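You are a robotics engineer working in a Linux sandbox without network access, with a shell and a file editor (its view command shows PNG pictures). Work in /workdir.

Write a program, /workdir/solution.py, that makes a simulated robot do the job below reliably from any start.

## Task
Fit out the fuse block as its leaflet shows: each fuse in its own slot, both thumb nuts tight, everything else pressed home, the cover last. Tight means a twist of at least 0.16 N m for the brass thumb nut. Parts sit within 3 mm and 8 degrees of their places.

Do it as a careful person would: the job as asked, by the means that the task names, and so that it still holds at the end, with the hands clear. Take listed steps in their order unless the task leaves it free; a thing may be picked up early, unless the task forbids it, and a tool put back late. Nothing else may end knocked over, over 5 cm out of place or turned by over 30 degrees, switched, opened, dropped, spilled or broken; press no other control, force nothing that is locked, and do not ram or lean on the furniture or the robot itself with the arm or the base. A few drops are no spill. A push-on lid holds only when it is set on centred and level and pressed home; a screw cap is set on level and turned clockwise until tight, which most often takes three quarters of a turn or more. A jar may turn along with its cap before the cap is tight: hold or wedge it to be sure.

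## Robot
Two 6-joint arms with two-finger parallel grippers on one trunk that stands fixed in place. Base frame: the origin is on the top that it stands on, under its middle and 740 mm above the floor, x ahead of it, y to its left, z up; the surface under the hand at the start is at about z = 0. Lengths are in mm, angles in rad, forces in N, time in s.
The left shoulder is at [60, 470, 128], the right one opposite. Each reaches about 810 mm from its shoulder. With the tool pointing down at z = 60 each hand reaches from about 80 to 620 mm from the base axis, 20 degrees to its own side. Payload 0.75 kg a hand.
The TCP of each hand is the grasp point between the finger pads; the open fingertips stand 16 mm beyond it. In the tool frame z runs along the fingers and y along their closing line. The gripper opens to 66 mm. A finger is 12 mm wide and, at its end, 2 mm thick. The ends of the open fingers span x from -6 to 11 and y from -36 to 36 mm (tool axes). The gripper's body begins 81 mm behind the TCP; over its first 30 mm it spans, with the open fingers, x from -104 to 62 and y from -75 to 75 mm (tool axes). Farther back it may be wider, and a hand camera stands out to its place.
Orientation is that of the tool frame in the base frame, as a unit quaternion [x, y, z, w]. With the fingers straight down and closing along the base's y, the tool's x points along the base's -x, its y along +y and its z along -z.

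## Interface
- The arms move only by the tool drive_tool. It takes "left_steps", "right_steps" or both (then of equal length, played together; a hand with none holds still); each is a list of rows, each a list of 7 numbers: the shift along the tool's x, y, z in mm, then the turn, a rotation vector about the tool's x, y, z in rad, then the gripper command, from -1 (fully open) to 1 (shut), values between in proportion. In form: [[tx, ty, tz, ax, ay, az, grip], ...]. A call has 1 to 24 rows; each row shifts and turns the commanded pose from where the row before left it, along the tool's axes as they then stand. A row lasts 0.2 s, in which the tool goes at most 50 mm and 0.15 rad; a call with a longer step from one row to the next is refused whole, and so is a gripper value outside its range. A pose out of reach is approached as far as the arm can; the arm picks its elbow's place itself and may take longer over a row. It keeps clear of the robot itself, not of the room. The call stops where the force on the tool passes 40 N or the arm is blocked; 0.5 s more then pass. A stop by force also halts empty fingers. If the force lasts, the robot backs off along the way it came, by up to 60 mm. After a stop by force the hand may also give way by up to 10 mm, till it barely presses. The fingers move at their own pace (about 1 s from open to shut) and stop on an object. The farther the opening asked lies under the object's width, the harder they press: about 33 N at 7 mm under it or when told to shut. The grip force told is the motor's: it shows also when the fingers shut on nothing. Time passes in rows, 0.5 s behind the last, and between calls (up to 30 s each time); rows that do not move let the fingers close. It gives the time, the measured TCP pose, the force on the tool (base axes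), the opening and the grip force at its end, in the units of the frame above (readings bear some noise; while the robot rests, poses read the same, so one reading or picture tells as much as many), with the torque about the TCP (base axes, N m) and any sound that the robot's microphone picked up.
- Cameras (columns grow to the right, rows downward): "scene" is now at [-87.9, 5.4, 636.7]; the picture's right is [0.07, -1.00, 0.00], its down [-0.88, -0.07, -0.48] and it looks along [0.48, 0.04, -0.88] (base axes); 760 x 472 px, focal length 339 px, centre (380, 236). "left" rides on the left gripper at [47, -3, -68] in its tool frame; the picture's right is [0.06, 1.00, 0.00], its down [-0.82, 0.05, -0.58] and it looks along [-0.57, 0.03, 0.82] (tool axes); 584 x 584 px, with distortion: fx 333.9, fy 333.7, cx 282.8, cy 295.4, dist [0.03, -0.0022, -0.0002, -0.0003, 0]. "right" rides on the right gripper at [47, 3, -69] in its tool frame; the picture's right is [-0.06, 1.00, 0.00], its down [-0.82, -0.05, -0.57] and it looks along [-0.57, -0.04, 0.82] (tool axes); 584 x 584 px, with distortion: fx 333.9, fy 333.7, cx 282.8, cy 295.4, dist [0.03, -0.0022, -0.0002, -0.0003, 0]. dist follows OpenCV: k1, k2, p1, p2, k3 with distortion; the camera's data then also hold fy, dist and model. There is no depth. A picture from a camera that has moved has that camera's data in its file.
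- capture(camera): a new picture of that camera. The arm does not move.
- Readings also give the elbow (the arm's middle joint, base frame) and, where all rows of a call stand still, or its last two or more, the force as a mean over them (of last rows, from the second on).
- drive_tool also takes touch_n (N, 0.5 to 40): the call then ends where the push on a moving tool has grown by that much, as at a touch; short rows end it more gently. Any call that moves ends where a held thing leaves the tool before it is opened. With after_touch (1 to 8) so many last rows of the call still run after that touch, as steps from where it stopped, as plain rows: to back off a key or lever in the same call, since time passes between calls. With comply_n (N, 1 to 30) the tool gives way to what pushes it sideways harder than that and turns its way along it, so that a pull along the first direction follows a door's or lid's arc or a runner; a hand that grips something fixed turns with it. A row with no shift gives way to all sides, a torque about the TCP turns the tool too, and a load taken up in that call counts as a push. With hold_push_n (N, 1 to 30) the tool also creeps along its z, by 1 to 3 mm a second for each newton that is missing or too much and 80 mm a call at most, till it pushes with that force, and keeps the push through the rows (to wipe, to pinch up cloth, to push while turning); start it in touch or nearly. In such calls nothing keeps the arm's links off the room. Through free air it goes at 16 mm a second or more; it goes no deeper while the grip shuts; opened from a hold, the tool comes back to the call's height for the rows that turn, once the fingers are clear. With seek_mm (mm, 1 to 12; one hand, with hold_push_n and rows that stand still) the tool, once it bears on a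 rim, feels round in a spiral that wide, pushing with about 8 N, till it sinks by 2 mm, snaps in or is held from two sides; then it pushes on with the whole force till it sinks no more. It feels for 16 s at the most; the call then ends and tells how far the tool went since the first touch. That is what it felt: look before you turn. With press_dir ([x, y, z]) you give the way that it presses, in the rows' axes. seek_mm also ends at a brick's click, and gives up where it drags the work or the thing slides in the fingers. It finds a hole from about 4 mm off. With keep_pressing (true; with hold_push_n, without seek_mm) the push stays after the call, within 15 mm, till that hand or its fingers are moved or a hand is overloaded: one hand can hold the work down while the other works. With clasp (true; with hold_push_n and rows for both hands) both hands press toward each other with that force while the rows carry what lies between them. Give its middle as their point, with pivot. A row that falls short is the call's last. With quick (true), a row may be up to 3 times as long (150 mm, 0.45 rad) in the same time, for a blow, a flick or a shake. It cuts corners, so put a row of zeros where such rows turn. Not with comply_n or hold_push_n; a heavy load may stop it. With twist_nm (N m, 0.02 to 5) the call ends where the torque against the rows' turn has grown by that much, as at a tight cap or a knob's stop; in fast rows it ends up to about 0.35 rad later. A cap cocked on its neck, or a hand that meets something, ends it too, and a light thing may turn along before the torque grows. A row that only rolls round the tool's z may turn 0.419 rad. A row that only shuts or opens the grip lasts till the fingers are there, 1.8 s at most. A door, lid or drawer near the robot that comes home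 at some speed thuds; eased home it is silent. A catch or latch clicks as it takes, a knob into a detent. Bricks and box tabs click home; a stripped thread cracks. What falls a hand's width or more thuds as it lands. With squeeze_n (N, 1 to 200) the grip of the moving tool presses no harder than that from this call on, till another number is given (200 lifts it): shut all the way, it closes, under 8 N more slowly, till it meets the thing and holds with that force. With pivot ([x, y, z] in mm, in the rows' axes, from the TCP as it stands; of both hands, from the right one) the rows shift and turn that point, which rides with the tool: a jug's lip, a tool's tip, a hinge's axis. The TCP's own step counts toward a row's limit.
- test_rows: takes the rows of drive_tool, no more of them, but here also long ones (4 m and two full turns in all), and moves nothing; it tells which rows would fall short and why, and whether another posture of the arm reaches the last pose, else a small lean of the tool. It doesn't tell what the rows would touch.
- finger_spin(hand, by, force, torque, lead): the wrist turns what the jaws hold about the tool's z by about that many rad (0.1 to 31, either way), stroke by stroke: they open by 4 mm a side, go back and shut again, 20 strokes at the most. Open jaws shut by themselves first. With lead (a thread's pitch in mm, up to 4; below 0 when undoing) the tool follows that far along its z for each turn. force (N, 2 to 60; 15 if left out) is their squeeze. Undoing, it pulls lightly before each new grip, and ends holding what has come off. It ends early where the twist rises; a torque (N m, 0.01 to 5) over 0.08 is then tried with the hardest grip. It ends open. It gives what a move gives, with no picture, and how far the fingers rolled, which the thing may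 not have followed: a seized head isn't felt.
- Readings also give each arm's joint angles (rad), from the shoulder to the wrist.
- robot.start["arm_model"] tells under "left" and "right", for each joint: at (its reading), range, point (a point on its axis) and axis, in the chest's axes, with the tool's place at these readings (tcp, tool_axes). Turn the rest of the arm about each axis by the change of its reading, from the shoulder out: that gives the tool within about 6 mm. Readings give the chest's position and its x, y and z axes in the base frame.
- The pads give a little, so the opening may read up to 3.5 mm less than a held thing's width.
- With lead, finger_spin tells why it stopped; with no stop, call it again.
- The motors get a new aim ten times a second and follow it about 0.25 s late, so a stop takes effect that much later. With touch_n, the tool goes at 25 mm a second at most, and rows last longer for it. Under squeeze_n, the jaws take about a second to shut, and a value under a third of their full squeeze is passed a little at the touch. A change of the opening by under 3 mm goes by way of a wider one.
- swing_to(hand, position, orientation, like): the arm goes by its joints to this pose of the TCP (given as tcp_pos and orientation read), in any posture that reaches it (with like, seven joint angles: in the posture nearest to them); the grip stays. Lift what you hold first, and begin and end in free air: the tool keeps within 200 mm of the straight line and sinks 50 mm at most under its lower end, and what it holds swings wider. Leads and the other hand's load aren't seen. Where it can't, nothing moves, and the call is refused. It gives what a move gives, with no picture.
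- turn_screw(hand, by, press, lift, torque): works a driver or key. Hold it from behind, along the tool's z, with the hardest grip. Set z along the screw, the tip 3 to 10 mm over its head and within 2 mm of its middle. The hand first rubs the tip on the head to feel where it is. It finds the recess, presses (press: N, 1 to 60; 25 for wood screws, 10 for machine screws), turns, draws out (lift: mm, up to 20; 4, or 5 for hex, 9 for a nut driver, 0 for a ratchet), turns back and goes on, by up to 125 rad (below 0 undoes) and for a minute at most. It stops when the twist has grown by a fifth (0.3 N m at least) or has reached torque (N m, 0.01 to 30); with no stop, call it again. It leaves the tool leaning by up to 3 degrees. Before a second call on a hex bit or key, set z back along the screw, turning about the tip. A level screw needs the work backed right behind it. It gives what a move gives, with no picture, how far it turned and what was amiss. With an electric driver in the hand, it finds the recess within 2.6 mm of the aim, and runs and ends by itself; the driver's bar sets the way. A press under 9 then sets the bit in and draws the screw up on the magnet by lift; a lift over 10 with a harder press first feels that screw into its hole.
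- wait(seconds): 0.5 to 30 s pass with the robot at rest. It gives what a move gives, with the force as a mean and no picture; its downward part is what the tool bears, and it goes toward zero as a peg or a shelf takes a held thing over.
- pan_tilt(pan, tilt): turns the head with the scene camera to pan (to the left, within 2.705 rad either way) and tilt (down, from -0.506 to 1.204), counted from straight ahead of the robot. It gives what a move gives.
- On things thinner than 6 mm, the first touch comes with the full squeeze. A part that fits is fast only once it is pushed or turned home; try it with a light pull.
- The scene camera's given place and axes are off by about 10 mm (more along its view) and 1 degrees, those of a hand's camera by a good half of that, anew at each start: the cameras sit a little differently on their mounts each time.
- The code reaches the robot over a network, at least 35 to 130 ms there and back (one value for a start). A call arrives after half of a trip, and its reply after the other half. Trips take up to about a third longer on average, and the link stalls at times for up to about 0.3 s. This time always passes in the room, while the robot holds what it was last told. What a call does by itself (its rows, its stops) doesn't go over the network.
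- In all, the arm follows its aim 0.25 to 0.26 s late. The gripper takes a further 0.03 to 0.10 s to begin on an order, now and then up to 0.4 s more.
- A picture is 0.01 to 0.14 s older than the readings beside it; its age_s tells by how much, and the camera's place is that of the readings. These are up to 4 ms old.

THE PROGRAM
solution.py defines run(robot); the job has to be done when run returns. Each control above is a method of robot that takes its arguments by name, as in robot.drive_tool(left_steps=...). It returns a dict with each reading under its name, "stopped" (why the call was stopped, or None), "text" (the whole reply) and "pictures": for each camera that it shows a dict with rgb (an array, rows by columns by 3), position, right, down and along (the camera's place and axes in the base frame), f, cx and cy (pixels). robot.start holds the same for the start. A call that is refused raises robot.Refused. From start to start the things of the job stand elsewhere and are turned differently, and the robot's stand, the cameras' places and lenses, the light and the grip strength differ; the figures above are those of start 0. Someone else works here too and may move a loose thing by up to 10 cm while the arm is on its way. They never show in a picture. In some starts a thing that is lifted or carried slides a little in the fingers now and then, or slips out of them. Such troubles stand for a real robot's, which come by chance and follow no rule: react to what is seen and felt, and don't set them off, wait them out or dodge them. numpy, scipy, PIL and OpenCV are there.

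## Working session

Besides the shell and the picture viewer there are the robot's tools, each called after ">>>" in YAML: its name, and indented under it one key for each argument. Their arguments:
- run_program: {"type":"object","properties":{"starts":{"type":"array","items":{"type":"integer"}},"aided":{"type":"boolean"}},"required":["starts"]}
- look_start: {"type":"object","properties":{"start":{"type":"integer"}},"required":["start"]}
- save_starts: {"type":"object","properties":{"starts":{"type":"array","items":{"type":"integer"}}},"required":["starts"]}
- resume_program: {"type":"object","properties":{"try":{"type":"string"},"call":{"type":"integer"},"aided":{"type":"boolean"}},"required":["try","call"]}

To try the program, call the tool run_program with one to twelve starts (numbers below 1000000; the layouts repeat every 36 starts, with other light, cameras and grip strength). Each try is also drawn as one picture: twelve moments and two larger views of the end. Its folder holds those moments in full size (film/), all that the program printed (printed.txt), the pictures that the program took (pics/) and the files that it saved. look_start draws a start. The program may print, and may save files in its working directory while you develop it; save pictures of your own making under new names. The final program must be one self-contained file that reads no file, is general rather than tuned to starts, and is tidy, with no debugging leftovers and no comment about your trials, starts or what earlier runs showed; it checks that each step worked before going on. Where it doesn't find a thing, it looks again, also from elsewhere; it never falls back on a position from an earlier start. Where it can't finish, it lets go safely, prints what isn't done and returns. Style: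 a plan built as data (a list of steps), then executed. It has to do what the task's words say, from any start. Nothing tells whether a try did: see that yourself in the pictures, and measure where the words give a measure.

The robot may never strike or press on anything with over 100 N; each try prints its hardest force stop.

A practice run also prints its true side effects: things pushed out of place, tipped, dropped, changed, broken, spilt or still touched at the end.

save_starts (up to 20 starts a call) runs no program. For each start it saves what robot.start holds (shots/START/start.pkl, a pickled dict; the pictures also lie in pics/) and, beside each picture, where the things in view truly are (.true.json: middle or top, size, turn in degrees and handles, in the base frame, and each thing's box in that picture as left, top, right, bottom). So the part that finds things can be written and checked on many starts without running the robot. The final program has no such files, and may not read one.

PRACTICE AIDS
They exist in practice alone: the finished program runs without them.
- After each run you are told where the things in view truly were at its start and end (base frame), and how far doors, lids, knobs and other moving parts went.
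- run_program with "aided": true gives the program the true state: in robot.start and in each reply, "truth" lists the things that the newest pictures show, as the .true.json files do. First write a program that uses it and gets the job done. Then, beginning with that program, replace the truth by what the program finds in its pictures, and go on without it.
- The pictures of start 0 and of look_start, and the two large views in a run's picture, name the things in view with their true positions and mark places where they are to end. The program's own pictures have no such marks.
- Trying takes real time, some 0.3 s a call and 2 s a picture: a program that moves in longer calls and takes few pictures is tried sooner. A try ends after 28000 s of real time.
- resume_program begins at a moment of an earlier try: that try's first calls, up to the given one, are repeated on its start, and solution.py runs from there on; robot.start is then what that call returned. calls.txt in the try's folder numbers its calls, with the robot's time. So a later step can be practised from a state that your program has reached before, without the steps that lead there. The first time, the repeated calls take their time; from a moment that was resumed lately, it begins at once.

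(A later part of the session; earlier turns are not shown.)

```bash
cd /workdir; ls; cat only.json; cat build.sh; wc -l src/*; cat dev/harness.py
```

```text
build.sh
dev
mont.py
only.json
pics
runs
shots
solution.py
src
src_old
start0
view
{"0":["blue"],"5":["green"],"7":["orange","yellow","red"],"13":["white"],"14":["yellow"],"16":["white"],"17":["blue"],"21":["red","green"],"24":["red"],"27":["green"],"30":["white","red"],"31":["yellow","white","orange"],"34":["yellow","green"],"18":["orange"],"26":["white"],"35":["yellow"]}
#!/bin/bash
# build.sh        -> dev/fb.py only;  build.sh dev -> also solution.py with harness;  build.sh final -> tidy solution.py
cd /workdir; python3 - "$1" <<'PY'
import glob,sys
src='\n\n'.join(open(f).read() for f in sorted(glob.glob('/workdir/src/p*.py')))
dev=src+'\n\n'+open('/workdir/dev/harness.py').read()
open('/workdir/dev/fb.py','w').write(dev)
final=''.join(l for l in src.splitlines(True) if '#DBG' not in l)
open('/workdir/dev/final.py','w').write(final)
compile(dev,'dev','exec'); compile(final,'final','exec')
if sys.argv[1]=='dev': open('/workdir/solution.py','w').write(dev)
if sys.argv[1]=='final': open('/workdir/solution.py','w').write(final)
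PY
   86 src/p1_base.py
  234 src/p2_arm.py
  306 src/p3_vision.py
  121 src/p4_shapes.py
  130 src/p5_room.py
   69 src/p6_parts.py
   74 src/p7_search.py
  253 src/p8_bench.py
  122 src/p9_grasp.py
  314 src/pa_job.py
 1709 total
# ---- development harness
import os, pickle, time, traceback, json, resource
np.set_printoptions(precision=2, suppress=True, linewidth=250)
_S = dict(n=0, clock=0.0, out=None, t0=time.time(), resume=None)
_KINDS = {k.name: k for k in [STRIP, NUT, BOOT, RELAY, FLASHER, COVER, *FUSES]}

def note(*a):
    if _S['out']: print(f"{_S['n']:4d} {_S['clock']:6.1f}", *[round(float(x), 3) if isinstance(x, float) else x for x in a], file=_S['out'], flush=True)

def note_truth(hold, view):
    mid = apply(view.hand @ hold.held, (hold.kind.corners.min(0) + hold.kind.corners.max(0)) / 2)
    ts = [t for t in _S.get('truth') or [] if norm(np.array(t['centre']) - mid) < 25]
    for t in ts[:1]: note('   truth', t['name'], np.array(t['centre']) - mid, t['tilt'], t['yaw'])

def checkpoint(fitter, remaining):
    b = fitter.bench
    note('=====', remaining[0], 'cpu', round(time.process_time()), 'real', round(time.time() - _S['t0']), 'MB', resource.getrusage(0).ru_maxrss // 1024)
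    st = dict(n=_S['n'], clock=_S['clock'], left=len(remaining), block=b.block, fixed=b.fixed, cover=b.cover, loose=[k.name for k in b.loose],
              strays=[k.name for k in b.strays], hints=[(h.kind.name, h.score, h.point) for h in b.hints],
              arms=[{k: v for k, v in a.__dict__.items() if k not in ('robot', 'chain', 'reply')} for a in b.arms])
    if _S.get('save', True):
        with open('states.pkl', 'ab') as f: pickle.dump(st, f)

def _read(path):
    out = []
    with open(path, 'rb') as f:
        while True:
            try: out.append(pickle.load(f))
            except Exception: return out

def restore(b, st):
    b.calibration.block, b.fixed, b.cover = st['block'], list(st['fixed']), st['cover']
    b.loose = [_KINDS[n] for n in st['loose']]; b.strays = {_KINDS[n] for n in st['strays']}
    b.hints = [Hint(_KINDS[n], s, p) for n, s, p in st['hints']]
    for a, d in zip(b.arms, st['arms']): a.__dict__.update(d)

class Log:
    def __init__(self, robot, start):
        self.robot, self.start, self.Refused = robot, start, robot.Refused
        self.f = open('log.pkl', 'wb'); self.dump('start', {}, start)
    def dump(self, name, kw, r):
        q = dict(r)
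        q['pictures'] = {c: {k: (v if k != 'rgb' else None) for k, v in p.items()} for c, p in r.get('pictures', {}).items()}
        for c, p in r.get('pictures', {}).items():
            if p['rgb'] is not None:
                os.makedirs('raw', exist_ok=True); cv2.imwrite(f"raw/{_S['n']:04d}_{c}.png", p['rgb'][..., ::-1])
        pickle.dump((_S['n'], name, kw, q), self.f); self.f.flush()
    def __getattr__(self, name):
        def call(**kw):
            _S['n'] += 1
            try: r = getattr(self.robot, name)(**kw)
            except self.Refused as e:
                note('REFUSED', name, str(e)[:150]); self.dump(name, kw, dict(refused=str(e))); raise
            _S['clock'] = r.get('clock', _S['clock']); self.dump(name, kw, r); _S['truth'] = r.get('truth')
            if r.get('stopped') and 'torque' not in r['stopped'] and 'sank' not in r['stopped']: note('STOP', r['stopped'][:130])
            if r.get('heard') and r['heard'] != 'snap': note('HEARD', r['heard'])
            return r
        return call

def start_from(st):
    global PLAN
    calibrate, take_stock = Bench.calibrate, Bench.take_stock
    Bench.calibrate = lambda self: restore(self, st); Bench.take_stock = lambda self: None
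    PLAN = PLAN[len(PLAN) - st['left']:]
    _S['n'], _S['clock'] = st['n'], st['clock']

_run = run
def run(robot):
    _S['out'] = open('out.txt', 'w'); start = robot.start
    if start['clock'] > 5:
        d = open('/workdir/resume.txt').read().strip()
        st = min(_read(d + '/states.pkl'), key=lambda s: abs(s['clock'] - start['clock']))
        start = {**_read(d + '/log.pkl')[0][3], **{k: v for k, v in start.items() if k != 'pictures'}}
        start_from(st)
    only = json.load(open('/workdir/only.json')).get(os.getcwd().split('start')[-1]) if os.path.exists('/workdir/only.json') else None
    if only:
        global PLAN
        everything = [s.kind for s in PLAN]; init = Bench.__init__
        Bench.__init__ = lambda self, robot, kinds: init(self, robot, everything)
        PLAN = [s for s in PLAN if any(s.kind.name.startswith(o) for o in only)]
    try: _run(Log(robot, start))
    except Exception:
        note('CRASH', traceback.format_exc()); raise
    note('END', 'cpu', round(time.process_time()), 'real', round(time.time() - _S['t0']))
```

```bash
cd /workdir; cat src/p1*.py src/p2*.py
```

```text
"""Fit out the fuse block: strip, thumb nuts, boots, fuses, relays, flasher, cover.

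Lengths are in mm and angles in rad. A pose is a 4 x 4 matrix, in the base frame unless its name says otherwise.
"""
from contextlib import suppress
from dataclasses import dataclass, replace
from functools import cached_property
from itertools import product

import cv2
import numpy as np
from scipy.spatial.transform import Rotation

cv2.setNumThreads(1)
PI = np.pi
DEG = PI / 180


class Setback(Exception):
    """A step did not work out; the message says what was seen or felt."""


class Lost(Setback):
    """A part is not found, wherever the hands look."""


# ---------------------------------------------------------------- poses

def shift(x=0.0, y=0.0, z=0.0):
    pose = np.eye(4)
    pose[:3, 3] = x, y, z
    return pose


def turn(x=0.0, y=0.0, z=0.0):
    pose = np.eye(4)
    pose[:3, :3] = cv2.Rodrigues(np.array([x, y, z], float))[0]
    return pose


def inv(pose):
    out = np.eye(4)
    out[:3, :3] = pose[:3, :3].T
    out[:3, 3] = -pose[:3, 3] @ pose[:3, :3]
    return out


def apply(pose, points):
    return np.asarray(points, float) @ pose[:3, :3].T + pose[:3, 3]


def rotvec(pose):
    return Rotation.from_matrix(pose[:3, :3]).as_rotvec()


def nudge(pose, step):
    """The pose shifted by step[:3] and turned about its own origin by step[3:], both along the outer axes."""
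    out = turn(*step[3:]) @ pose
    out[:3, 3] = pose[:3, 3] + step[:3]
    return out


def gap(start, end):
    """The step for which nudge(start, step) is end."""
    return np.r_[end[:3, 3] - start[:3, 3], rotvec(end[:3, :3] @ start[:3, :3].T)]


def heading(pose):
    return np.arctan2(pose[1, 0], pose[0, 0])


def wrap(angle, period=2 * PI):
    return (angle + period / 2) % period - period / 2


def norm(vectors):
    return np.sqrt(np.einsum("...i,...i", vectors, vectors))


def jacobian(function, x, step=1e-2):
    value = function(x)
    return value, np.array([function(x + step * unit) - value for unit in np.eye(len(x))]).T / step


DOWN = turn(y=PI)
LEVER = np.array([1, 1, 1, 200, 200, 200.0])   # weighs shifts against turns
# ---------------------------------------------------------------- arm

MOVING_JOINTS = [0, 1, 3, 4, 5, 6]
UPPER_ARM = np.array([59.55, 0, 300.0])
FOREARM = 300.0
HAND_LENGTH = 199.7
FULL_OPENING = 66.0
STIFFNESS = np.array([43, 265, 227, 10, 37, 10.4]) * 1000   # of the joints, N mm a rad


class Chain:
    """Kinematics of one arm: waist, shoulder, elbow and a spherical wrist."""

    def __init__(self, model, chest):
        self.shoulder = np.array(model["point"][1]) + chest
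        self.sense = np.sign(model["axis"][0][2])
        self.limits = np.array(model["range"])[MOVING_JOINTS]

    def frames(self, q):
        """The frames of waist, shoulder, elbow, forearm roll, wrist, hand roll and TCP."""
        steps = (shift(*self.shoulder) @ turn(z=self.sense * q[0]), turn(y=q[1]), shift(*UPPER_ARM) @ turn(y=q[2]),
                 shift(z=FOREARM) @ turn(z=self.sense * q[3]), turn(y=q[4]), turn(z=self.sense * q[5]),
                 shift(z=HAND_LENGTH))
        frames = [steps[0]]
        for step in steps[1:]:
            frames.append(frames[-1] @ step)
        return frames

    def pose(self, q):
        return self.frames(q)[-1]

    def jacobian(self, q):
        frames = self.frames(q)
        axes = np.array([f[:3, 2] * self.sense if j in (0, 3, 5) else f[:3, 1] for j, f in enumerate(frames[:6])])
        levers = frames[6][:3, 3] - np.array([f[:3, 3] for f in frames[:6]])
        return np.vstack([np.cross(axes, levers).T, axes.T])

    def solve(self, pose):
        """Joint angles for the pose, with the elbow up and the wrist bent down; None if out of reach."""
        wrist = apply(pose, [0, 0, -HAND_LENGTH]) - self.shoulder
        upper, span = norm(UPPER_ARM), norm(wrist)
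        if not 150 < span < upper + FOREARM - 10:
            return None
        azimuth = np.arctan2(wrist[1], wrist[0])
        slope = np.arctan2(norm(wrist[:2]), wrist[2])
        shoulder = (slope - np.arccos((upper ** 2 + span ** 2 - FOREARM ** 2) / (2 * upper * span))
                    - np.arctan2(UPPER_ARM[0], UPPER_ARM[2]))
        forearm = slope + np.arccos((FOREARM ** 2 + span ** 2 - upper ** 2) / (2 * FOREARM * span))
        rest = (turn(z=azimuth) @ turn(y=forearm)).T @ pose
        return np.array([self.sense * azimuth, shoulder, forearm - shoulder, self.sense * np.arctan2(rest[1, 2], rest[0, 2]),
                         np.arccos(np.clip(rest[2, 2], -1, 1)), self.sense * np.arctan2(rest[2, 1], -rest[2, 0])])


class Arm:
    """One arm with its hand camera. q holds the motors' readings; the true joints lie at q + offsets."""

    def __init__(self, robot, side):
        self.robot, self.side = robot, side
        start = robot.start
        self.chain = Chain(start["arm_model"][side], np.array([0, 0, round(start["chest position"][2])]))
        self.offsets = np.zeros(6)
        self.lag = np.zeros(6)   # aim minus reading, for each joint
        self.bias = np.zeros(6)   # what the lag has been beyond the expected
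        self.adrift = True       # whether the lag is only guessed, as after a stop
        self.grip = -1.0
        self.sounds = ""   # all that was heard since this was last emptied
        self.read(start)
        self.given_mount = inv(self.chain.pose(self.q)) @ given_pose(start["pictures"][side])
        self.mount = self.given_mount
        self.table_colour = None   # as this hand's camera sees it

    def read(self, reply):
        read_pose = shift(*reply[self.side + "_tcp_pos"])
        read_pose[:3, :3] = Rotation.from_quat(reply[self.side + "_orientation"]).as_matrix()
        q = np.array(reply[self.side + "_joint angles"])[MOVING_JOINTS]
        weights = np.array([15, 15, 15, 1500, 1500, 1500])   # the pose's reading refines the joints' coarser ones
        matrix = np.vstack([self.chain.jacobian(q) * weights[:, None], 1000 * np.eye(6)])
        wanted = np.r_[gap(self.chain.pose(q), read_pose) * weights, np.zeros(6)]
        self.q = q + np.linalg.lstsq(matrix, wanted, rcond=None)[0]
        self.opening = reply[self.side + "_opening"]
        self.sounds += str(reply.get("heard", ""))
        self.reply = reply  #DBG

    def pose(self, q=None):
        return self.chain.pose((self.q if q is None else q) + self.offsets)

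    def solve(self, pose):
        """The readings at which the hand has the pose; None if it is out of reach or beyond a joint's range."""
        q = self.chain.solve(pose)
        return None if q is None or self.leeway(q - self.offsets) < 0.03 else q - self.offsets

    def leeway(self, q):
        """How far the posture is from the joints' limits, from a folded elbow and from a straight wrist."""
        return min(np.min(q - self.chain.limits[:, 0]), np.min(self.chain.limits[:, 1] - q), 2.65 - q[2], q[4] - 0.1)

    def nearest(self, pose):
        """The readings for the pose, which is drawn toward the middle of the arm's range till it is in reach."""
        outward = (pose[:3, 3] - self.chain.shoulder) * [1, 1, 0]
        for pull in np.linspace(0, 350 - norm(outward), 20):
            q = self.solve(shift(*outward / norm(outward) * pull) @ pose)
            if q is not None:
                return q
        return None

    def look(self):
        return View(self.robot.capture(camera=self.side)["pictures"][self.side], self, self.q)

    def rows(self, aims):
        """Rows that lead the commanded pose through the given joint aims."""
        rows, last = [], self.q + self.lag
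        for aim in aims:
            if len(rows) and np.abs(aim - last).max() < 1e-6:
                continue
            for count in range(1, 60):
                poses = [self.chain.pose(last + (aim - last) * i / count) for i in range(count + 1)]
                steps = [inv(a) @ b for a, b in zip(poses, poses[1:])]
                if all(norm(s[:3, 3]) < 45 and norm(rotvec(s)) < 0.145 for s in steps):
                    break
            rows += [[*map(float, s[:3, 3]), *map(float, rotvec(s)), self.grip] for s in steps]
            last = aim
        return rows

    def drive(self, aims, rest=0, **options):
        """Goes through the aims, then rests for some rows. Gives the reason for a stop, or None."""
        rows = self.rows(aims) + [[0.0] * 6 + [self.grip]] * rest
        return self.play(rows, aims[-1] if len(aims) else self.q + self.lag, **options)

    def play(self, rows, aim, **options):
        for first in range(0, len(rows), 24):
            reply = self.robot.drive_tool(**{self.side + "_steps": rows[first:first + 24]}, **options)
            self.read(reply)
            if reply["stopped"]:
                self.lose_aim()
                return reply["stopped"]
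        self.lag = aim - self.q
        return None

    def lose_aim(self):
        self.bias, self.adrift = np.zeros(6), True
        self.lag = self.expected_lag(self.q, 0)

    def set_opening(self, opening, **options):
        self.grip = float(np.clip(1 - 2 * opening / FULL_OPENING, -1, 1))
        return self.drive([], rest=1, **options)

    def expected_lag(self, q, direction):
        """How far each joint trails its aim: by its sag, and by its friction in the direction of travel."""
        reach = norm((self.chain.frames(q)[4][:3, 3] - self.chain.shoulder)[:2])
        sag = np.array([0, -0.047 * reach, -10.5, 0, 0, 0])
        friction = np.array([4.5, 0.028 * reach, 9.0, 2.5, 2.0, 4.0])
        return (sag + friction * direction) / 1000 + self.bias

    def swing(self, q):
        """Goes to the joint angles by the joints, which also makes the commanded pose known."""
        self.bias = np.zeros(6)
        aim = q + self.expected_lag(q, 0)
        pose = self.chain.pose(aim)
        try:
            self.read(self.robot.swing_to(hand=self.side, position=pose[:3, 3].tolist(),
                                          orientation=Rotation.from_matrix(pose[:3, :3]).as_quat().tolist(),
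                                          like=np.insert(aim, 2, 0).tolist()))
            self.lag, self.adrift = aim - self.q, False
        except self.robot.Refused:
            self.lose_aim()

    def move(self, pose, speed=25.0, learn=True):
        """One steady move to the pose, leading each joint by its lag."""
        goal = self.nearest(pose)
        if goal is None or np.abs(goal - self.q).max() > 1:
            raise Setback(f"the {self.side} arm is at the end of its range")
        before, way = self.q, goal - self.q
        direction = np.sign(way) * (np.abs(way) > [0.001, 0.0015, 0.002, 0.002, 0.002, 0.004])
        lead = self.expected_lag(goal, direction)
        count = int(np.clip(norm(gap(self.pose(), pose) * LEVER) / (0.2 * speed) + 1.5, 1, 20))
        self.check(self.drive([before + lead + way * i / count for i in range(count + 1)]))
        if learn:
            self.bias += 0.5 * np.abs(direction) * np.clip(goal - self.q, -0.01, 0.01)

    def rise(self, height):
        self.move(shift(z=height) @ self.pose(), 70, learn=False)

    def miss(self, pose):
        """How far the TCP lies from the pose, the height counting less."""
        return norm((self.pose() - pose)[:3, 3] * [1, 1, 0.3])

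    def settle(self, pose, tolerance=1.1):
        """Moves through free air to the pose, and again while the TCP lies beyond the tolerance."""
        for count in range(6):
            if self.adrift:
                self.swing(self.q)
            self.move(pose)
            if self.miss(pose) < (tolerance if count < 2 else 2.2):
                return
            self.adrift = self.miss(pose) > 5
        raise Setback(f"the {self.side} hand does not settle where it is sent")

    def press(self, force):
        """Bears down where the tool stands, beyond the joints' friction."""
        load = self.chain.jacobian(self.q)[2] * -force / STIFFNESS
        self.drive([self.q + load + self.expected_lag(self.q, np.array([0, 1, 0, 0, 0, 0]) * (force > 0))], rest=1)

    def seek(self, force, width):
        """Feels round for a hole below, and pushes into it."""
        if not self.drive([], 2, hold_push_n=force, seek_mm=width, press_dir=(-self.pose()[2, :3]).tolist()):
            self.swing(self.q)

    def roll(self, angle, step, **options):
        """Rolls the tool about its z in rows of that step. Gives the reason for a stop, or None."""
        count = int(abs(angle) / step) + 1
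        aim = self.q + self.lag + np.eye(6)[5] * angle * self.chain.sense
        return self.play([[0.0] * 5 + [float(angle / count), self.grip]] * count, aim, **options)

    def follow(self, path, rest=1):
        """Travels through the postures."""
        if self.adrift:
            self.swing(self.q)
        self.bias = np.zeros(6)
        self.check(self.drive([q + self.expected_lag(q, 0) for q in path], rest))
        if self.miss(self.pose(path[-1])) > 40:
            note("fell far short", self.side, gap(self.pose(), self.pose(path[-1])), path[-1])  #DBG
            self.lose_aim()
            raise Setback(f"the {self.side} arm falls short")
        if norm(gap(self.pose(), self.pose(path[-1])) * LEVER) > 20:
            note("fell short", self.side, gap(self.pose(), self.pose(path[-1])), path[-1])  #DBG
            self.swing(path[-1])

    @property
    def snapped(self):
        """Whether a part was heard to snap in, and not to pop out after that."""
        return self.sounds.rfind("snap") > self.sounds.rfind("pop")

    def check(self, stop):
        if stop:
            raise Setback(f"the {self.side} arm {stop.split(';')[0]}")
```

```bash
cd /workdir; cat src/p3*.py src/p4*.py
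```

```text
# ---------------------------------------------------------------- pictures

def given_pose(picture):
    pose = shift(*picture["position"])
    pose[:3, :3] = Rotation.from_matrix(np.array([picture["right"], picture["down"], picture["along"]]).T).as_matrix()
    return pose


def ramp(values, zero, one):
    return np.clip((values - zero) / (one - zero), 0, 1)


TABLE_COLOUR = np.array([0.78, 0.74, 0.62], np.float32)
PAINTS = {   # middle and half width of the hue (degrees), then the ranges of saturation and value
    "red": (0, 11, (0.42, 2), (0.2, 9)),
    "orange": (23, 9, (0.55, 2), (0.3, 9)),
    "copper": (21, 10, (0.4, 0.75), (0.2, 9)),
    "wood": (32, 9, (0.42, 0.8), (0.3, 9)),
    "brass": (41, 12, (0.5, 2), (0.1, 9)),
    "yellow": (49, 9, (0.45, 2), (0.45, 9)),
    "green": (155, 25, (0.28, 2), (0.15, 9)),
    "blue": (218, 16, (0.42, 2), (0.2, 9)),
    "purple": (284, 24, (0.22, 2), (0.15, 9)),
    "white": (45, 45, (0.045, 0.15), (0.55, 9)),
    "paper": (0, 360, (-1, 0.15), (0.6, 9)),
    "grey": (0, 360, (-1, 0.145), (0.35, 9)),
    "black": (0, 360, (-1, 0.6), (-1, 0.42)),
}


class View:
    """A picture of a hand camera with its lens and the posture in which it was taken."""

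    def __init__(self, picture, arm, q):
        self.rgb, self.arm, self.q, self.opening = picture["rgb"], arm, q, arm.opening
        self.focal = np.array([picture["f"], picture.get("fy", picture["f"])])
        self.centre = np.array([picture["cx"], picture["cy"]])
        self.dist = np.array(picture.get("dist", np.zeros(5)), float)
        self.paints, self.place, self.placed_with = {}, None, None

    @property
    def hand(self):
        return self.arm.pose(self.q)

    @property
    def pose(self):
        if self.placed_with is not self.arm.mount:   # each calibration brings a new mount
            self.placed_with, self.place = self.arm.mount, self.hand @ self.arm.mount
        return self.place

    @cached_property
    def fingers(self):
        return finger_mask(self)

    @cached_property
    def tones(self):
        return np.log(blur(self.rgb, 0.6) + 25)

    @cached_property
    def hsv(self):
        """The picture's colours under a light in which the table has its usual colour."""
        def lit(image, table):
            return cv2.cvtColor(np.float32(image * TABLE_COLOUR / table), cv2.COLOR_RGB2HSV)

        image = blur(self.rgb, 0.7)
        bare = cv2.inRange(lit(image[::4, ::4], self.arm.table_colour), (30, 0.15, 0.4), (65, 0.34, 1.2)) > 0
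        return lit(image, np.median(image[::4, ::4][bare], 0) if bare.mean() > 0.06 else self.arm.table_colour)

    def table_colour(self):
        pixels = self.rgb[::4, ::4][~self.fingers[::4, ::4]]
        return np.median(pixels[pixels.sum(1) >= np.percentile(pixels.sum(1), 35)], 0).astype(np.float32)

    def paint(self, name):
        """From 0 to 255, how much each pixel has that colour, or one of several."""
        if name not in self.paints and " " in name:
            self.paints[name] = np.max([self.paint(one) for one in name.split()], 0)
        if name not in self.paints:
            middle, half, (pale, strong), (dark, light) = PAINTS[name]
            hue, saturation, value = cv2.split(self.hsv)
            soft = 0.03 if strong < 0.2 else 0.1
            self.paints[name] = np.uint8(
                255 * ramp(np.abs(wrap(hue - middle, 360)), 1.25 * half, 0.75 * half)
                * ramp(saturation, pale - soft, pale + soft) * ramp(saturation, strong + soft, strong - soft)
                * ramp(value, dark - 0.08, dark + 0.08) * ramp(value, light + 0.15, light - 0.15))
        return self.paints[name]

    def project(self, points, pose=None):
        local = apply(inv(self.pose if pose is None else pose), points)
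        x, y = np.moveaxis(local[..., :2] / np.maximum(local[..., 2:], 1.0), -1, 0)
        k1, k2, p1, p2, k3 = self.dist
        r2 = np.minimum(x * x + y * y, 4.0)
        scale = 1 + r2 * (k1 + r2 * (k2 + r2 * k3))
        return np.stack([x * scale + 2 * p1 * x * y + p2 * (r2 + 2 * x * x),
                         y * scale + 2 * p2 * x * y + p1 * (r2 + 2 * y * y)], -1) * self.focal + self.centre

    def shows(self, pixels, border=8):
        """Which pixels lie in the picture and beside the hand's own fingers."""
        size = np.array(self.rgb.shape[1::-1])
        cells = np.clip(np.int32(pixels), 0, size - 1)
        return np.all((pixels > border) & (pixels < size - border), -1) & ~self.fingers[cells[..., 1], cells[..., 0]]

    def from_above(self, image, xs, ys, height):
        """The image as seen straight from above on a level plane: rows follow xs, columns ys."""
        pixels = self.project(np.stack(np.broadcast_arrays(xs[:, None], ys[None], height), -1))
        return sample(image, pixels)


def sample(image, pixels):
    """The image's values at an array of pixels."""
    count = pixels.size // 2
    table = np.zeros((count // 512 + 1, 512, 2), np.float32)
    table.reshape(-1, 2)[:count] = pixels.reshape(-1, 2)
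    values = cv2.remap(image, table, None, cv2.INTER_LINEAR, borderMode=cv2.BORDER_REPLICATE)
    return values.reshape(-1, *image.shape[2:])[:count].reshape(pixels.shape[:-1] + image.shape[2:])


def blur(image, sigma):
    return cv2.GaussianBlur(np.asarray(image, np.float32), (0, 0), sigma)


def find_edges(image, pixels, normals, reach):
    """The steepest rise of the image along each normal: its place and its steepness (0 where there is none)."""
    steps = np.arange(-reach - 1, reach + 1.01, 0.5)
    values = sample(image, pixels[:, None] + normals[:, None] * steps[None, :, None])
    slopes, steps = values[:, 2:] - values[:, :-2], steps[1:-1]
    best = np.clip(np.argmax(slopes * (1 - 0.3 * (steps / reach) ** 2), 1), 1, len(steps) - 2)
    before, peak, after = (slopes[np.arange(len(best)), best + k] for k in (-1, 0, 1))
    inside = np.all((pixels > reach) & (pixels < np.array(image.shape[1::-1]) - reach - 1), 1)
    found = inside & (peak >= before) & (peak >= after)
    offset = steps[best] + 0.25 * (before - after) / np.minimum(before - 2 * peak + after, -1e-3)
    return pixels + normals * offset[:, None], np.where(found, np.maximum(peak, 0), 0)


def align(view, image, camera, points, tangents, normals, reaches, prior, contrast=12.0):
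    """Moves a camera pose till the model's edges, bright on their normals' side, lie on those of the image.

    Gives the pose, its information matrix (for steps scaled by LEVER) and which points found their edge.
    """
    first = camera
    for reach in reaches:
        pixels = view.project(points, camera)
        along = view.project(points + 0.1 * tangents, camera) - pixels
        across = along[:, ::-1] * [1, -1] / np.maximum(norm(along), 1e-9)[:, None]
        across *= np.sign(np.sum((view.project(points + 0.1 * normals, camera) - pixels) * across, 1))[:, None]
        edges, steepness = find_edges(image, pixels, across, reach)
        for _ in range(3):
            misses, slopes = jacobian(
                lambda step: np.sum((view.project(points, nudge(camera, step / LEVER)) - edges) * across, 1), np.zeros(6))
            weights = np.clip(steepness / contrast - 0.3, 0, 1) / (1 + (misses / (0.2 * reach)) ** 2)
            information = slopes.T @ (slopes * weights[:, None])
            pull = prior * gap(first, camera) * LEVER
            step = np.linalg.solve(information + prior * np.eye(6), -slopes.T @ (weights * misses) - pull)
            camera = nudge(camera, step / LEVER)
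    return camera, information, (weights > 0) & (np.abs(misses) < 1)


# ---------------------------------------------------------------- the block's printed top and the fingers

BLOCK_TOP = 40.0
LABEL_X, FUSE_X, FUSE_YS = -40.6, -24.0, 76.0 - 23.0 * np.arange(6)
SOCKET_X, RELAY_YS, FLASHER_Y = 21.8, (69.05, 25.0), -21.05


def block_print():
    """The printed rectangles in the block's frame: x, y, length, width and whether they are light (1) or dark (-1)."""
    shapes = []
    for y in FUSE_YS:
        shapes += [(FUSE_X, y, 23.9, 10.75, 1), (LABEL_X, y, 6.0, 16.3, 1)]
        shapes += [(FUSE_X + side * 4.63, y, 6.6, 2.1, -1) for side in (-1, 1)]
    for y in (*RELAY_YS, FLASHER_Y):
        shapes.append((SOCKET_X, y, 32.2, 32.2, 1))
    for side in (-1, 1):
        shapes.append((SOCKET_X, FLASHER_Y + side * 6.0, 7.2, 2.1, -1))
        for y in RELAY_YS:
            shapes += [(SOCKET_X, y + side * 8.42, 7.2, 2.1, -1), (SOCKET_X + side * 8.42, y, 2.1, 7.2, -1)]
    return shapes


def print_edges():
    points, normals = [], []
    for (x, y, length, width, light), side, axis in product(block_print(), (-1, 1), (0, 1)):
        outward, along = np.eye(3)[axis] * side, np.eye(3)[1 - axis]
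        depth, span = (length, width) if axis == 0 else (width, length)
        count = int(span / 2.5)
        for i in range(count):
            points.append([x, y, 0] + outward * depth / 2 + along * ((i + 0.5) / count - 0.5) * (span - 1.5))
            normals.append(-light * outward)
    return np.array(points), np.cross(normals, [0, 0, 1]), np.array(normals)


PRINT_EDGES = print_edges()


def search_block(view):
    """A first guess at the block's pose, from matching its print over the table."""
    def detail(image):
        return blur(image, 1) - blur(image, 5)

    xs, ys = np.arange(60.0, 460), np.arange(-260.0, 260)
    brightness = np.log(view.rgb.max(-1).astype(np.float32) + 20)
    best = (0, None)
    for height in BLOCK_TOP + np.array([-16, -8, 0, 8, 16]):
        top = np.clip(detail(view.from_above(brightness, xs, ys, height)), -0.15, 0.15)
        for yaw in np.arange(-12, 13, 3) * DEG:
            pattern = np.zeros((130, 210), np.float32)
            for x, y, length, width, light in block_print():
                corners = apply(turn(z=yaw), [[x + a * length / 2, y + b * width / 2, 0]
                                              for a, b in ((1, 1), (1, -1), (-1, -1), (-1, 1))])
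                cv2.fillConvexPoly(pattern, np.int32((corners[:, 1::-1] + [105, 65]) * 16), float(light > 0), shift=4)
            _, score, _, (column, row) = cv2.minMaxLoc(cv2.matchTemplate(top, detail(pattern), cv2.TM_CCORR))
            if score > best[0]:
                best = score, shift(xs[row + 65], ys[column + 105], height) @ turn(z=yaw)
    return best[1]


def finger_outline(opening):
    """Points, tangents and outward normals of the fingers' outline near their tips, in the tool frame."""
    lines = (([-2.48, 0.06, 15.1], [-10.2, 1.08, -18.9], 18), ([-0.5, 0, 17.1], [6.8, 0, 17.1], 8),
             ([8.81, 2.16, 14.1], [17.56, 9.42, -18.9], 18))
    points, tangents = [], []
    for side, (start, end, count) in product((-1, 1), lines):
        line = (np.linspace(start, end, count) + [0, opening / 2, 0]) * [1, side, 1]
        points.append(line)
        tangents.append(np.tile((line[-1] - line[0]) / norm(line[-1] - line[0]), (count, 1)))
    points = np.vstack(points)
    return points, np.vstack(tangents), np.c_[points[:, 0] - 4, 0 * points[:, 1], 5 + 0 * points[:, 2]]


def finger_mask(view):
    """True where the picture shows the hand's own fingers."""
    mask = np.zeros(view.rgb.shape[:2], np.uint8)
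    corners = np.array([[-3, -0.5, 18], [9.3, -0.5, 18], [-3, 3, 18], [9.3, 3, 18],
                        [-18, 0, -45], [26, 0, -45], [-18, 24, -45], [26, 24, -45]])
    for side in (-1, 1):
        pixels = view.project((corners + [0, view.opening / 2, 0]) * [1, side, 1], view.arm.mount)
        cv2.fillConvexPoly(mask, cv2.convexHull(np.int32(pixels)), 1)
    return mask > 0


def sight_block(view, block, share):
    """The camera's pose in the block's frame and its information, or None if too little of the print shows."""
    camera = inv(block) @ view.pose
    free = view.shows(view.project(PRINT_EDGES[0], camera))
    if free.sum() < 100:
        return None
    camera, information, found = align(view, blur(view.rgb.max(-1), 0.7), camera,
                                       *(part[free] for part in PRINT_EDGES), (8, 5, 3, 2, 2), 1e-3)
    return (camera, information) if found.sum() > max(100, share * free.sum()) else None


def sight_fingers(views):
    """The camera's pose in the tool frame and its information, from pictures taken with open fingers."""
    image = blur(np.percentile([view.rgb.mean(-1) for view in views], 85, axis=0), 0.8)
    outline = finger_outline(np.mean([view.opening for view in views]))
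    camera, information, found = align(views[0], image, views[0].arm.given_mount, *outline, (45, 25, 12, 6, 3, 3), 0.02)
    return (camera, information) if found.mean() > 0.7 else None


class Calibration:
    """Fits the block's pose, the joints' offsets and the cameras' mounts to all sightings so far."""

    SPREAD = np.r_[[0.03] * 6, [4.0] * 3, [0.008] * 3]   # of an arm's offsets and of its camera's mount

    def __init__(self, arms):
        self.arms, self.block = arms, None
        self.sightings, self.fingers = [], {}
        self.values = np.zeros(3 + 12 * len(arms))

    @staticmethod
    def whiten(information, floor):
        """The root of the information once a floor of uncertainty (mm) is added to the picture's own."""
        covariance = 2 * np.linalg.inv(information + 1e-3 * np.eye(6)) + floor ** 2 * np.eye(6)
        return np.linalg.cholesky(np.linalg.inv(covariance)).T

    def add_block(self, view, search=False):
        guess = search_block(view) if search else self.block
        sighting = sight_block(view, guess, 0.7 if search else 0.45)
        if sighting is None:
            return False
        if self.block is None:
            self.values[:3] = guess[0, 3], guess[1, 3], heading(guess) * 200
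        self.sightings.append((view.arm, view.q, sighting[0], self.whiten(sighting[1], 0.35)))
        self.update()
        return True

    def add_fingers(self, views):
        sighting = sight_fingers(views)
        if sighting is not None:
            self.fingers[views[0].arm] = sighting[0], self.whiten(sighting[1], 0.1)
        return sighting is not None

    def misfit(self, values):
        self.block = shift(values[0], values[1], BLOCK_TOP) @ turn(z=values[2] / 200)
        for arm, own in zip(self.arms, values[3:].reshape(-1, 12) * self.SPREAD):
            arm.offsets, arm.mount = own[:6], nudge(arm.given_mount, own[6:])
        to_block = inv(self.block)
        parts = [values[3:]]
        parts += [root @ (gap(seen, arm.mount) * LEVER) for arm, (seen, root) in self.fingers.items()]
        parts += [root @ (gap(seen, to_block @ arm.pose(q) @ arm.mount) * LEVER) for arm, q, seen, root in self.sightings]
        return np.concatenate(parts)

    def update(self):
        for _ in range(2):
            misses, slopes = jacobian(self.misfit, self.values, 1e-3)
            self.values -= np.linalg.lstsq(slopes, misses, rcond=None)[0]
        self.misfit(self.values)
# ---------------------------------------------------------------- shapes and their fit to pictures

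class Solid:
    """A convex solid between two level outlines, with sample points along its edges."""

    def __init__(self, outline, low, high, taper=1.0, paint=None, at=np.eye(4)):
        count = len(outline)
        foot = apply(at, np.c_[outline, np.full(count, low)])
        top = apply(at, np.c_[np.array(outline) * taper, np.full(count, high)])
        self.corners, self.paint = np.vstack([foot, top]), paint
        sides = np.cross(np.roll(foot, -1, 0) - foot, top - foot)
        sides /= norm(sides)[:, None]
        up = at[:3, 2]
        self.normals = np.vstack([sides, up, -up])
        self.levels = np.max(self.corners @ self.normals.T, 0)
        samples = []
        for i in range(count):
            after = (i + 1) % count
            for start, end, face, soft in ((foot[i], foot[after], -up, 0), (top[i], top[after], up, 0),
                                           (foot[i], top[i], sides[i - 1], count > 4)):
                length = norm(end - start)
                pieces = int(np.clip(length / 2.2 + 0.5, 0, 4 if soft else 12))
                for share in (np.arange(pieces) + 0.5) / max(pieces, 1):
                    samples.append([*(start + share * (end - start)), *(end - start) / length, *sides[i], *face, soft,
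                                    min(length / pieces, 4)])
        self.points, self.tangents, self.face_a, self.face_b, rest = np.split(np.float32(samples), [3, 6, 9, 12], 1)
        self.sharp, self.lengths = rest[:, 0] == 0, rest[:, 1]

    def hides(self, points, eye):
        """Which points lie behind or inside the solid, as seen from the eye."""
        height = points @ self.normals.T - self.levels + 0.05
        rate = (eye - points) @ self.normals.T
        cross = -height / np.where(np.abs(rate) < 1e-9, 1e-9, rate)
        return np.max(np.where(rate < 0, cross, 0), -1) < np.min(np.where(rate >= 0, cross, 1), -1)


def box(length, width, low, high, **options):
    return Solid(np.array([[1, 1], [-1, 1], [-1, -1], [1, -1]]) * [length / 2, width / 2], low, high, **options)


def drum(radius, low, high, **options):
    angles = np.linspace(0, 2 * PI, max(12, int(2 * radius)), endpoint=False)
    return Solid(radius * np.c_[np.cos(angles), np.sin(angles)], low, high, **options)


def apply_each(poses, points):
    return np.einsum("nij,nj->ni", poses[:, :3, :3], points) + poses[:, :3, 3]


def visible_edges(view, solids, poses, screens):
    """For each solid, the edge points that the view shows of each pose.

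    Gives the solid and for each point: its pose's number, its pixel, the pixel's step for a mm outward, whether it
    lies on the outline, and the length of edge for which it stands.
    """
    eye = view.pose[:3, 3]
    eyes = np.einsum("nji,nj->ni", poses[:, :3, :3], eye - poses[:, :3, 3])
    for solid in solids:
        front_a, front_b = (eyes @ face.T > np.sum(solid.points * face, 1) for face in (solid.face_a, solid.face_b))
        which, point = np.nonzero((front_a ^ front_b) | (front_a & solid.sharp))
        if solid is not solids[0]:
            free = ~solids[0].hides(solid.points[point], eyes[which])
            which, point = which[free], point[free]
        points, rays = solid.points[point], eyes[which] - solid.points[point]
        across = np.cross(solid.tangents[point], rays) / norm(rays)[:, None]
        foreshortening = norm(across) + 1e-6
        across *= (np.sign(np.sum(across * (solid.face_a + solid.face_b)[point], 1)) / foreshortening)[:, None]
        placed = apply_each(poses[which], points)
        pixels = view.project(placed)
        shown = view.shows(pixels)
        for screen in screens:
            shown &= ~screen.hides(placed, eye)
        yield (solid, which, pixels, view.project(apply_each(poses[which], points + across)) - pixels,
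               (front_a ^ front_b)[which, point], solid.lengths[point] * foreshortening * shown)


def likeness(views, solids, poses, reach, screens):
    """For each pose, the length of edge that the views bear out within the reach, and the length that they show."""
    borne, shown = np.zeros(len(poses)), np.zeros(len(poses))
    for view in views:
        for solid, which, pixels, outward, rim, length in visible_edges(view, solids, poses, screens):
            step = outward * np.maximum(reach, 0.8 / (norm(outward) + 1e-6))[:, None]
            contrast = norm(sample(view.tones, pixels - step) - sample(view.tones, pixels + step))
            alike = contrast / (contrast + 0.12 + 0.1 * reach)
            if solid.paint:
                inside, outside = (sample(view.paint(solid.paint), pixels + side * step) / 255 for side in (-1, 1))
                alike = np.where(rim, 0.5 * alike + 0.8 * (inside - outside), (0.3 + 0.7 * alike) * np.minimum(inside, outside))
            length = np.where(rim, length, 0.5 * length) * (1 if solid.paint else 0.6)
            borne += np.bincount(which, alike * length, len(poses))
            shown += np.bincount(which, length, len(poses))
    return borne, shown


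def fit(solids, views, starts, spread, axes=np.eye(4), screens=(), ground=None, effort=500):
    """Moves a shape from its starting poses, by about the spread along and about the axes, to where it fits the views.

    The better starts are kept and searched round ever more finely. Gives the best pose and its match, which is
    about 0.6 for clear edges and under 0.3 for none.
    """
    random = np.random.default_rng(0)
    poses, spread = np.array(starts).reshape(-1, 4, 4), np.array(spread, float)
    middle, corners = solids[0].corners.mean(0), np.vstack([solid.corners for solid in solids])
    blur_mm = max(spread[:3].max(), 0.5 * norm(corners - middle).max() * spread[3:].max())
    for stage, fineness in enumerate(np.geomspace(1, 0.1 / max(blur_mm, 0.5), 10)):
        brood = max(4, effort // len(poses))
        steps = random.normal(size=(len(poses), brood, 6)) * spread * fineness * (np.arange(brood) > 0)[:, None]
        steps = (steps.reshape(-1, 2, 3) @ axes[:3, :3].T).reshape(-1, 6)
        tried = np.repeat(poses, brood, 0)
        centres = tried[:, :3, :3] @ middle + tried[:, :3, 3] + steps[:, :3]
        tried[:, :3, :3] = Rotation.from_rotvec(steps[:, 3:]).as_matrix() @ tried[:, :3, :3]
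        tried[:, :3, 3] = centres - tried[:, :3, :3] @ middle
        borne, shown = likeness(views, solids, tried, np.clip(0.8 * blur_mm * fineness, 0.3, 0.7 * blur_mm + 0.3), screens)
        scores = borne - 0.27 * shown
        if ground:
            points = np.vstack([solids[0].points[::3], corners, np.zeros(3)])
            placed = np.swapaxes(tried[:, :3, :3] @ points.T, 1, 2) + tried[:, None, :3, 3]
            scores -= 3 * np.maximum(np.abs(np.min(placed[..., 2] - ground(placed), 1)) - 2, 0)
        best = np.arange(len(poses)) * brood + scores.reshape(-1, brood).argmax(1)
        best = best[np.argsort(-scores[best])][:max(1, int(len(poses) * (0.45 if len(poses) > 20 else 0.65)))]
        poses, effort = tried[best], max(120, int(effort * 0.8))
    return poses[0], borne[best[0]] / (shown[best[0]] + 10)
```

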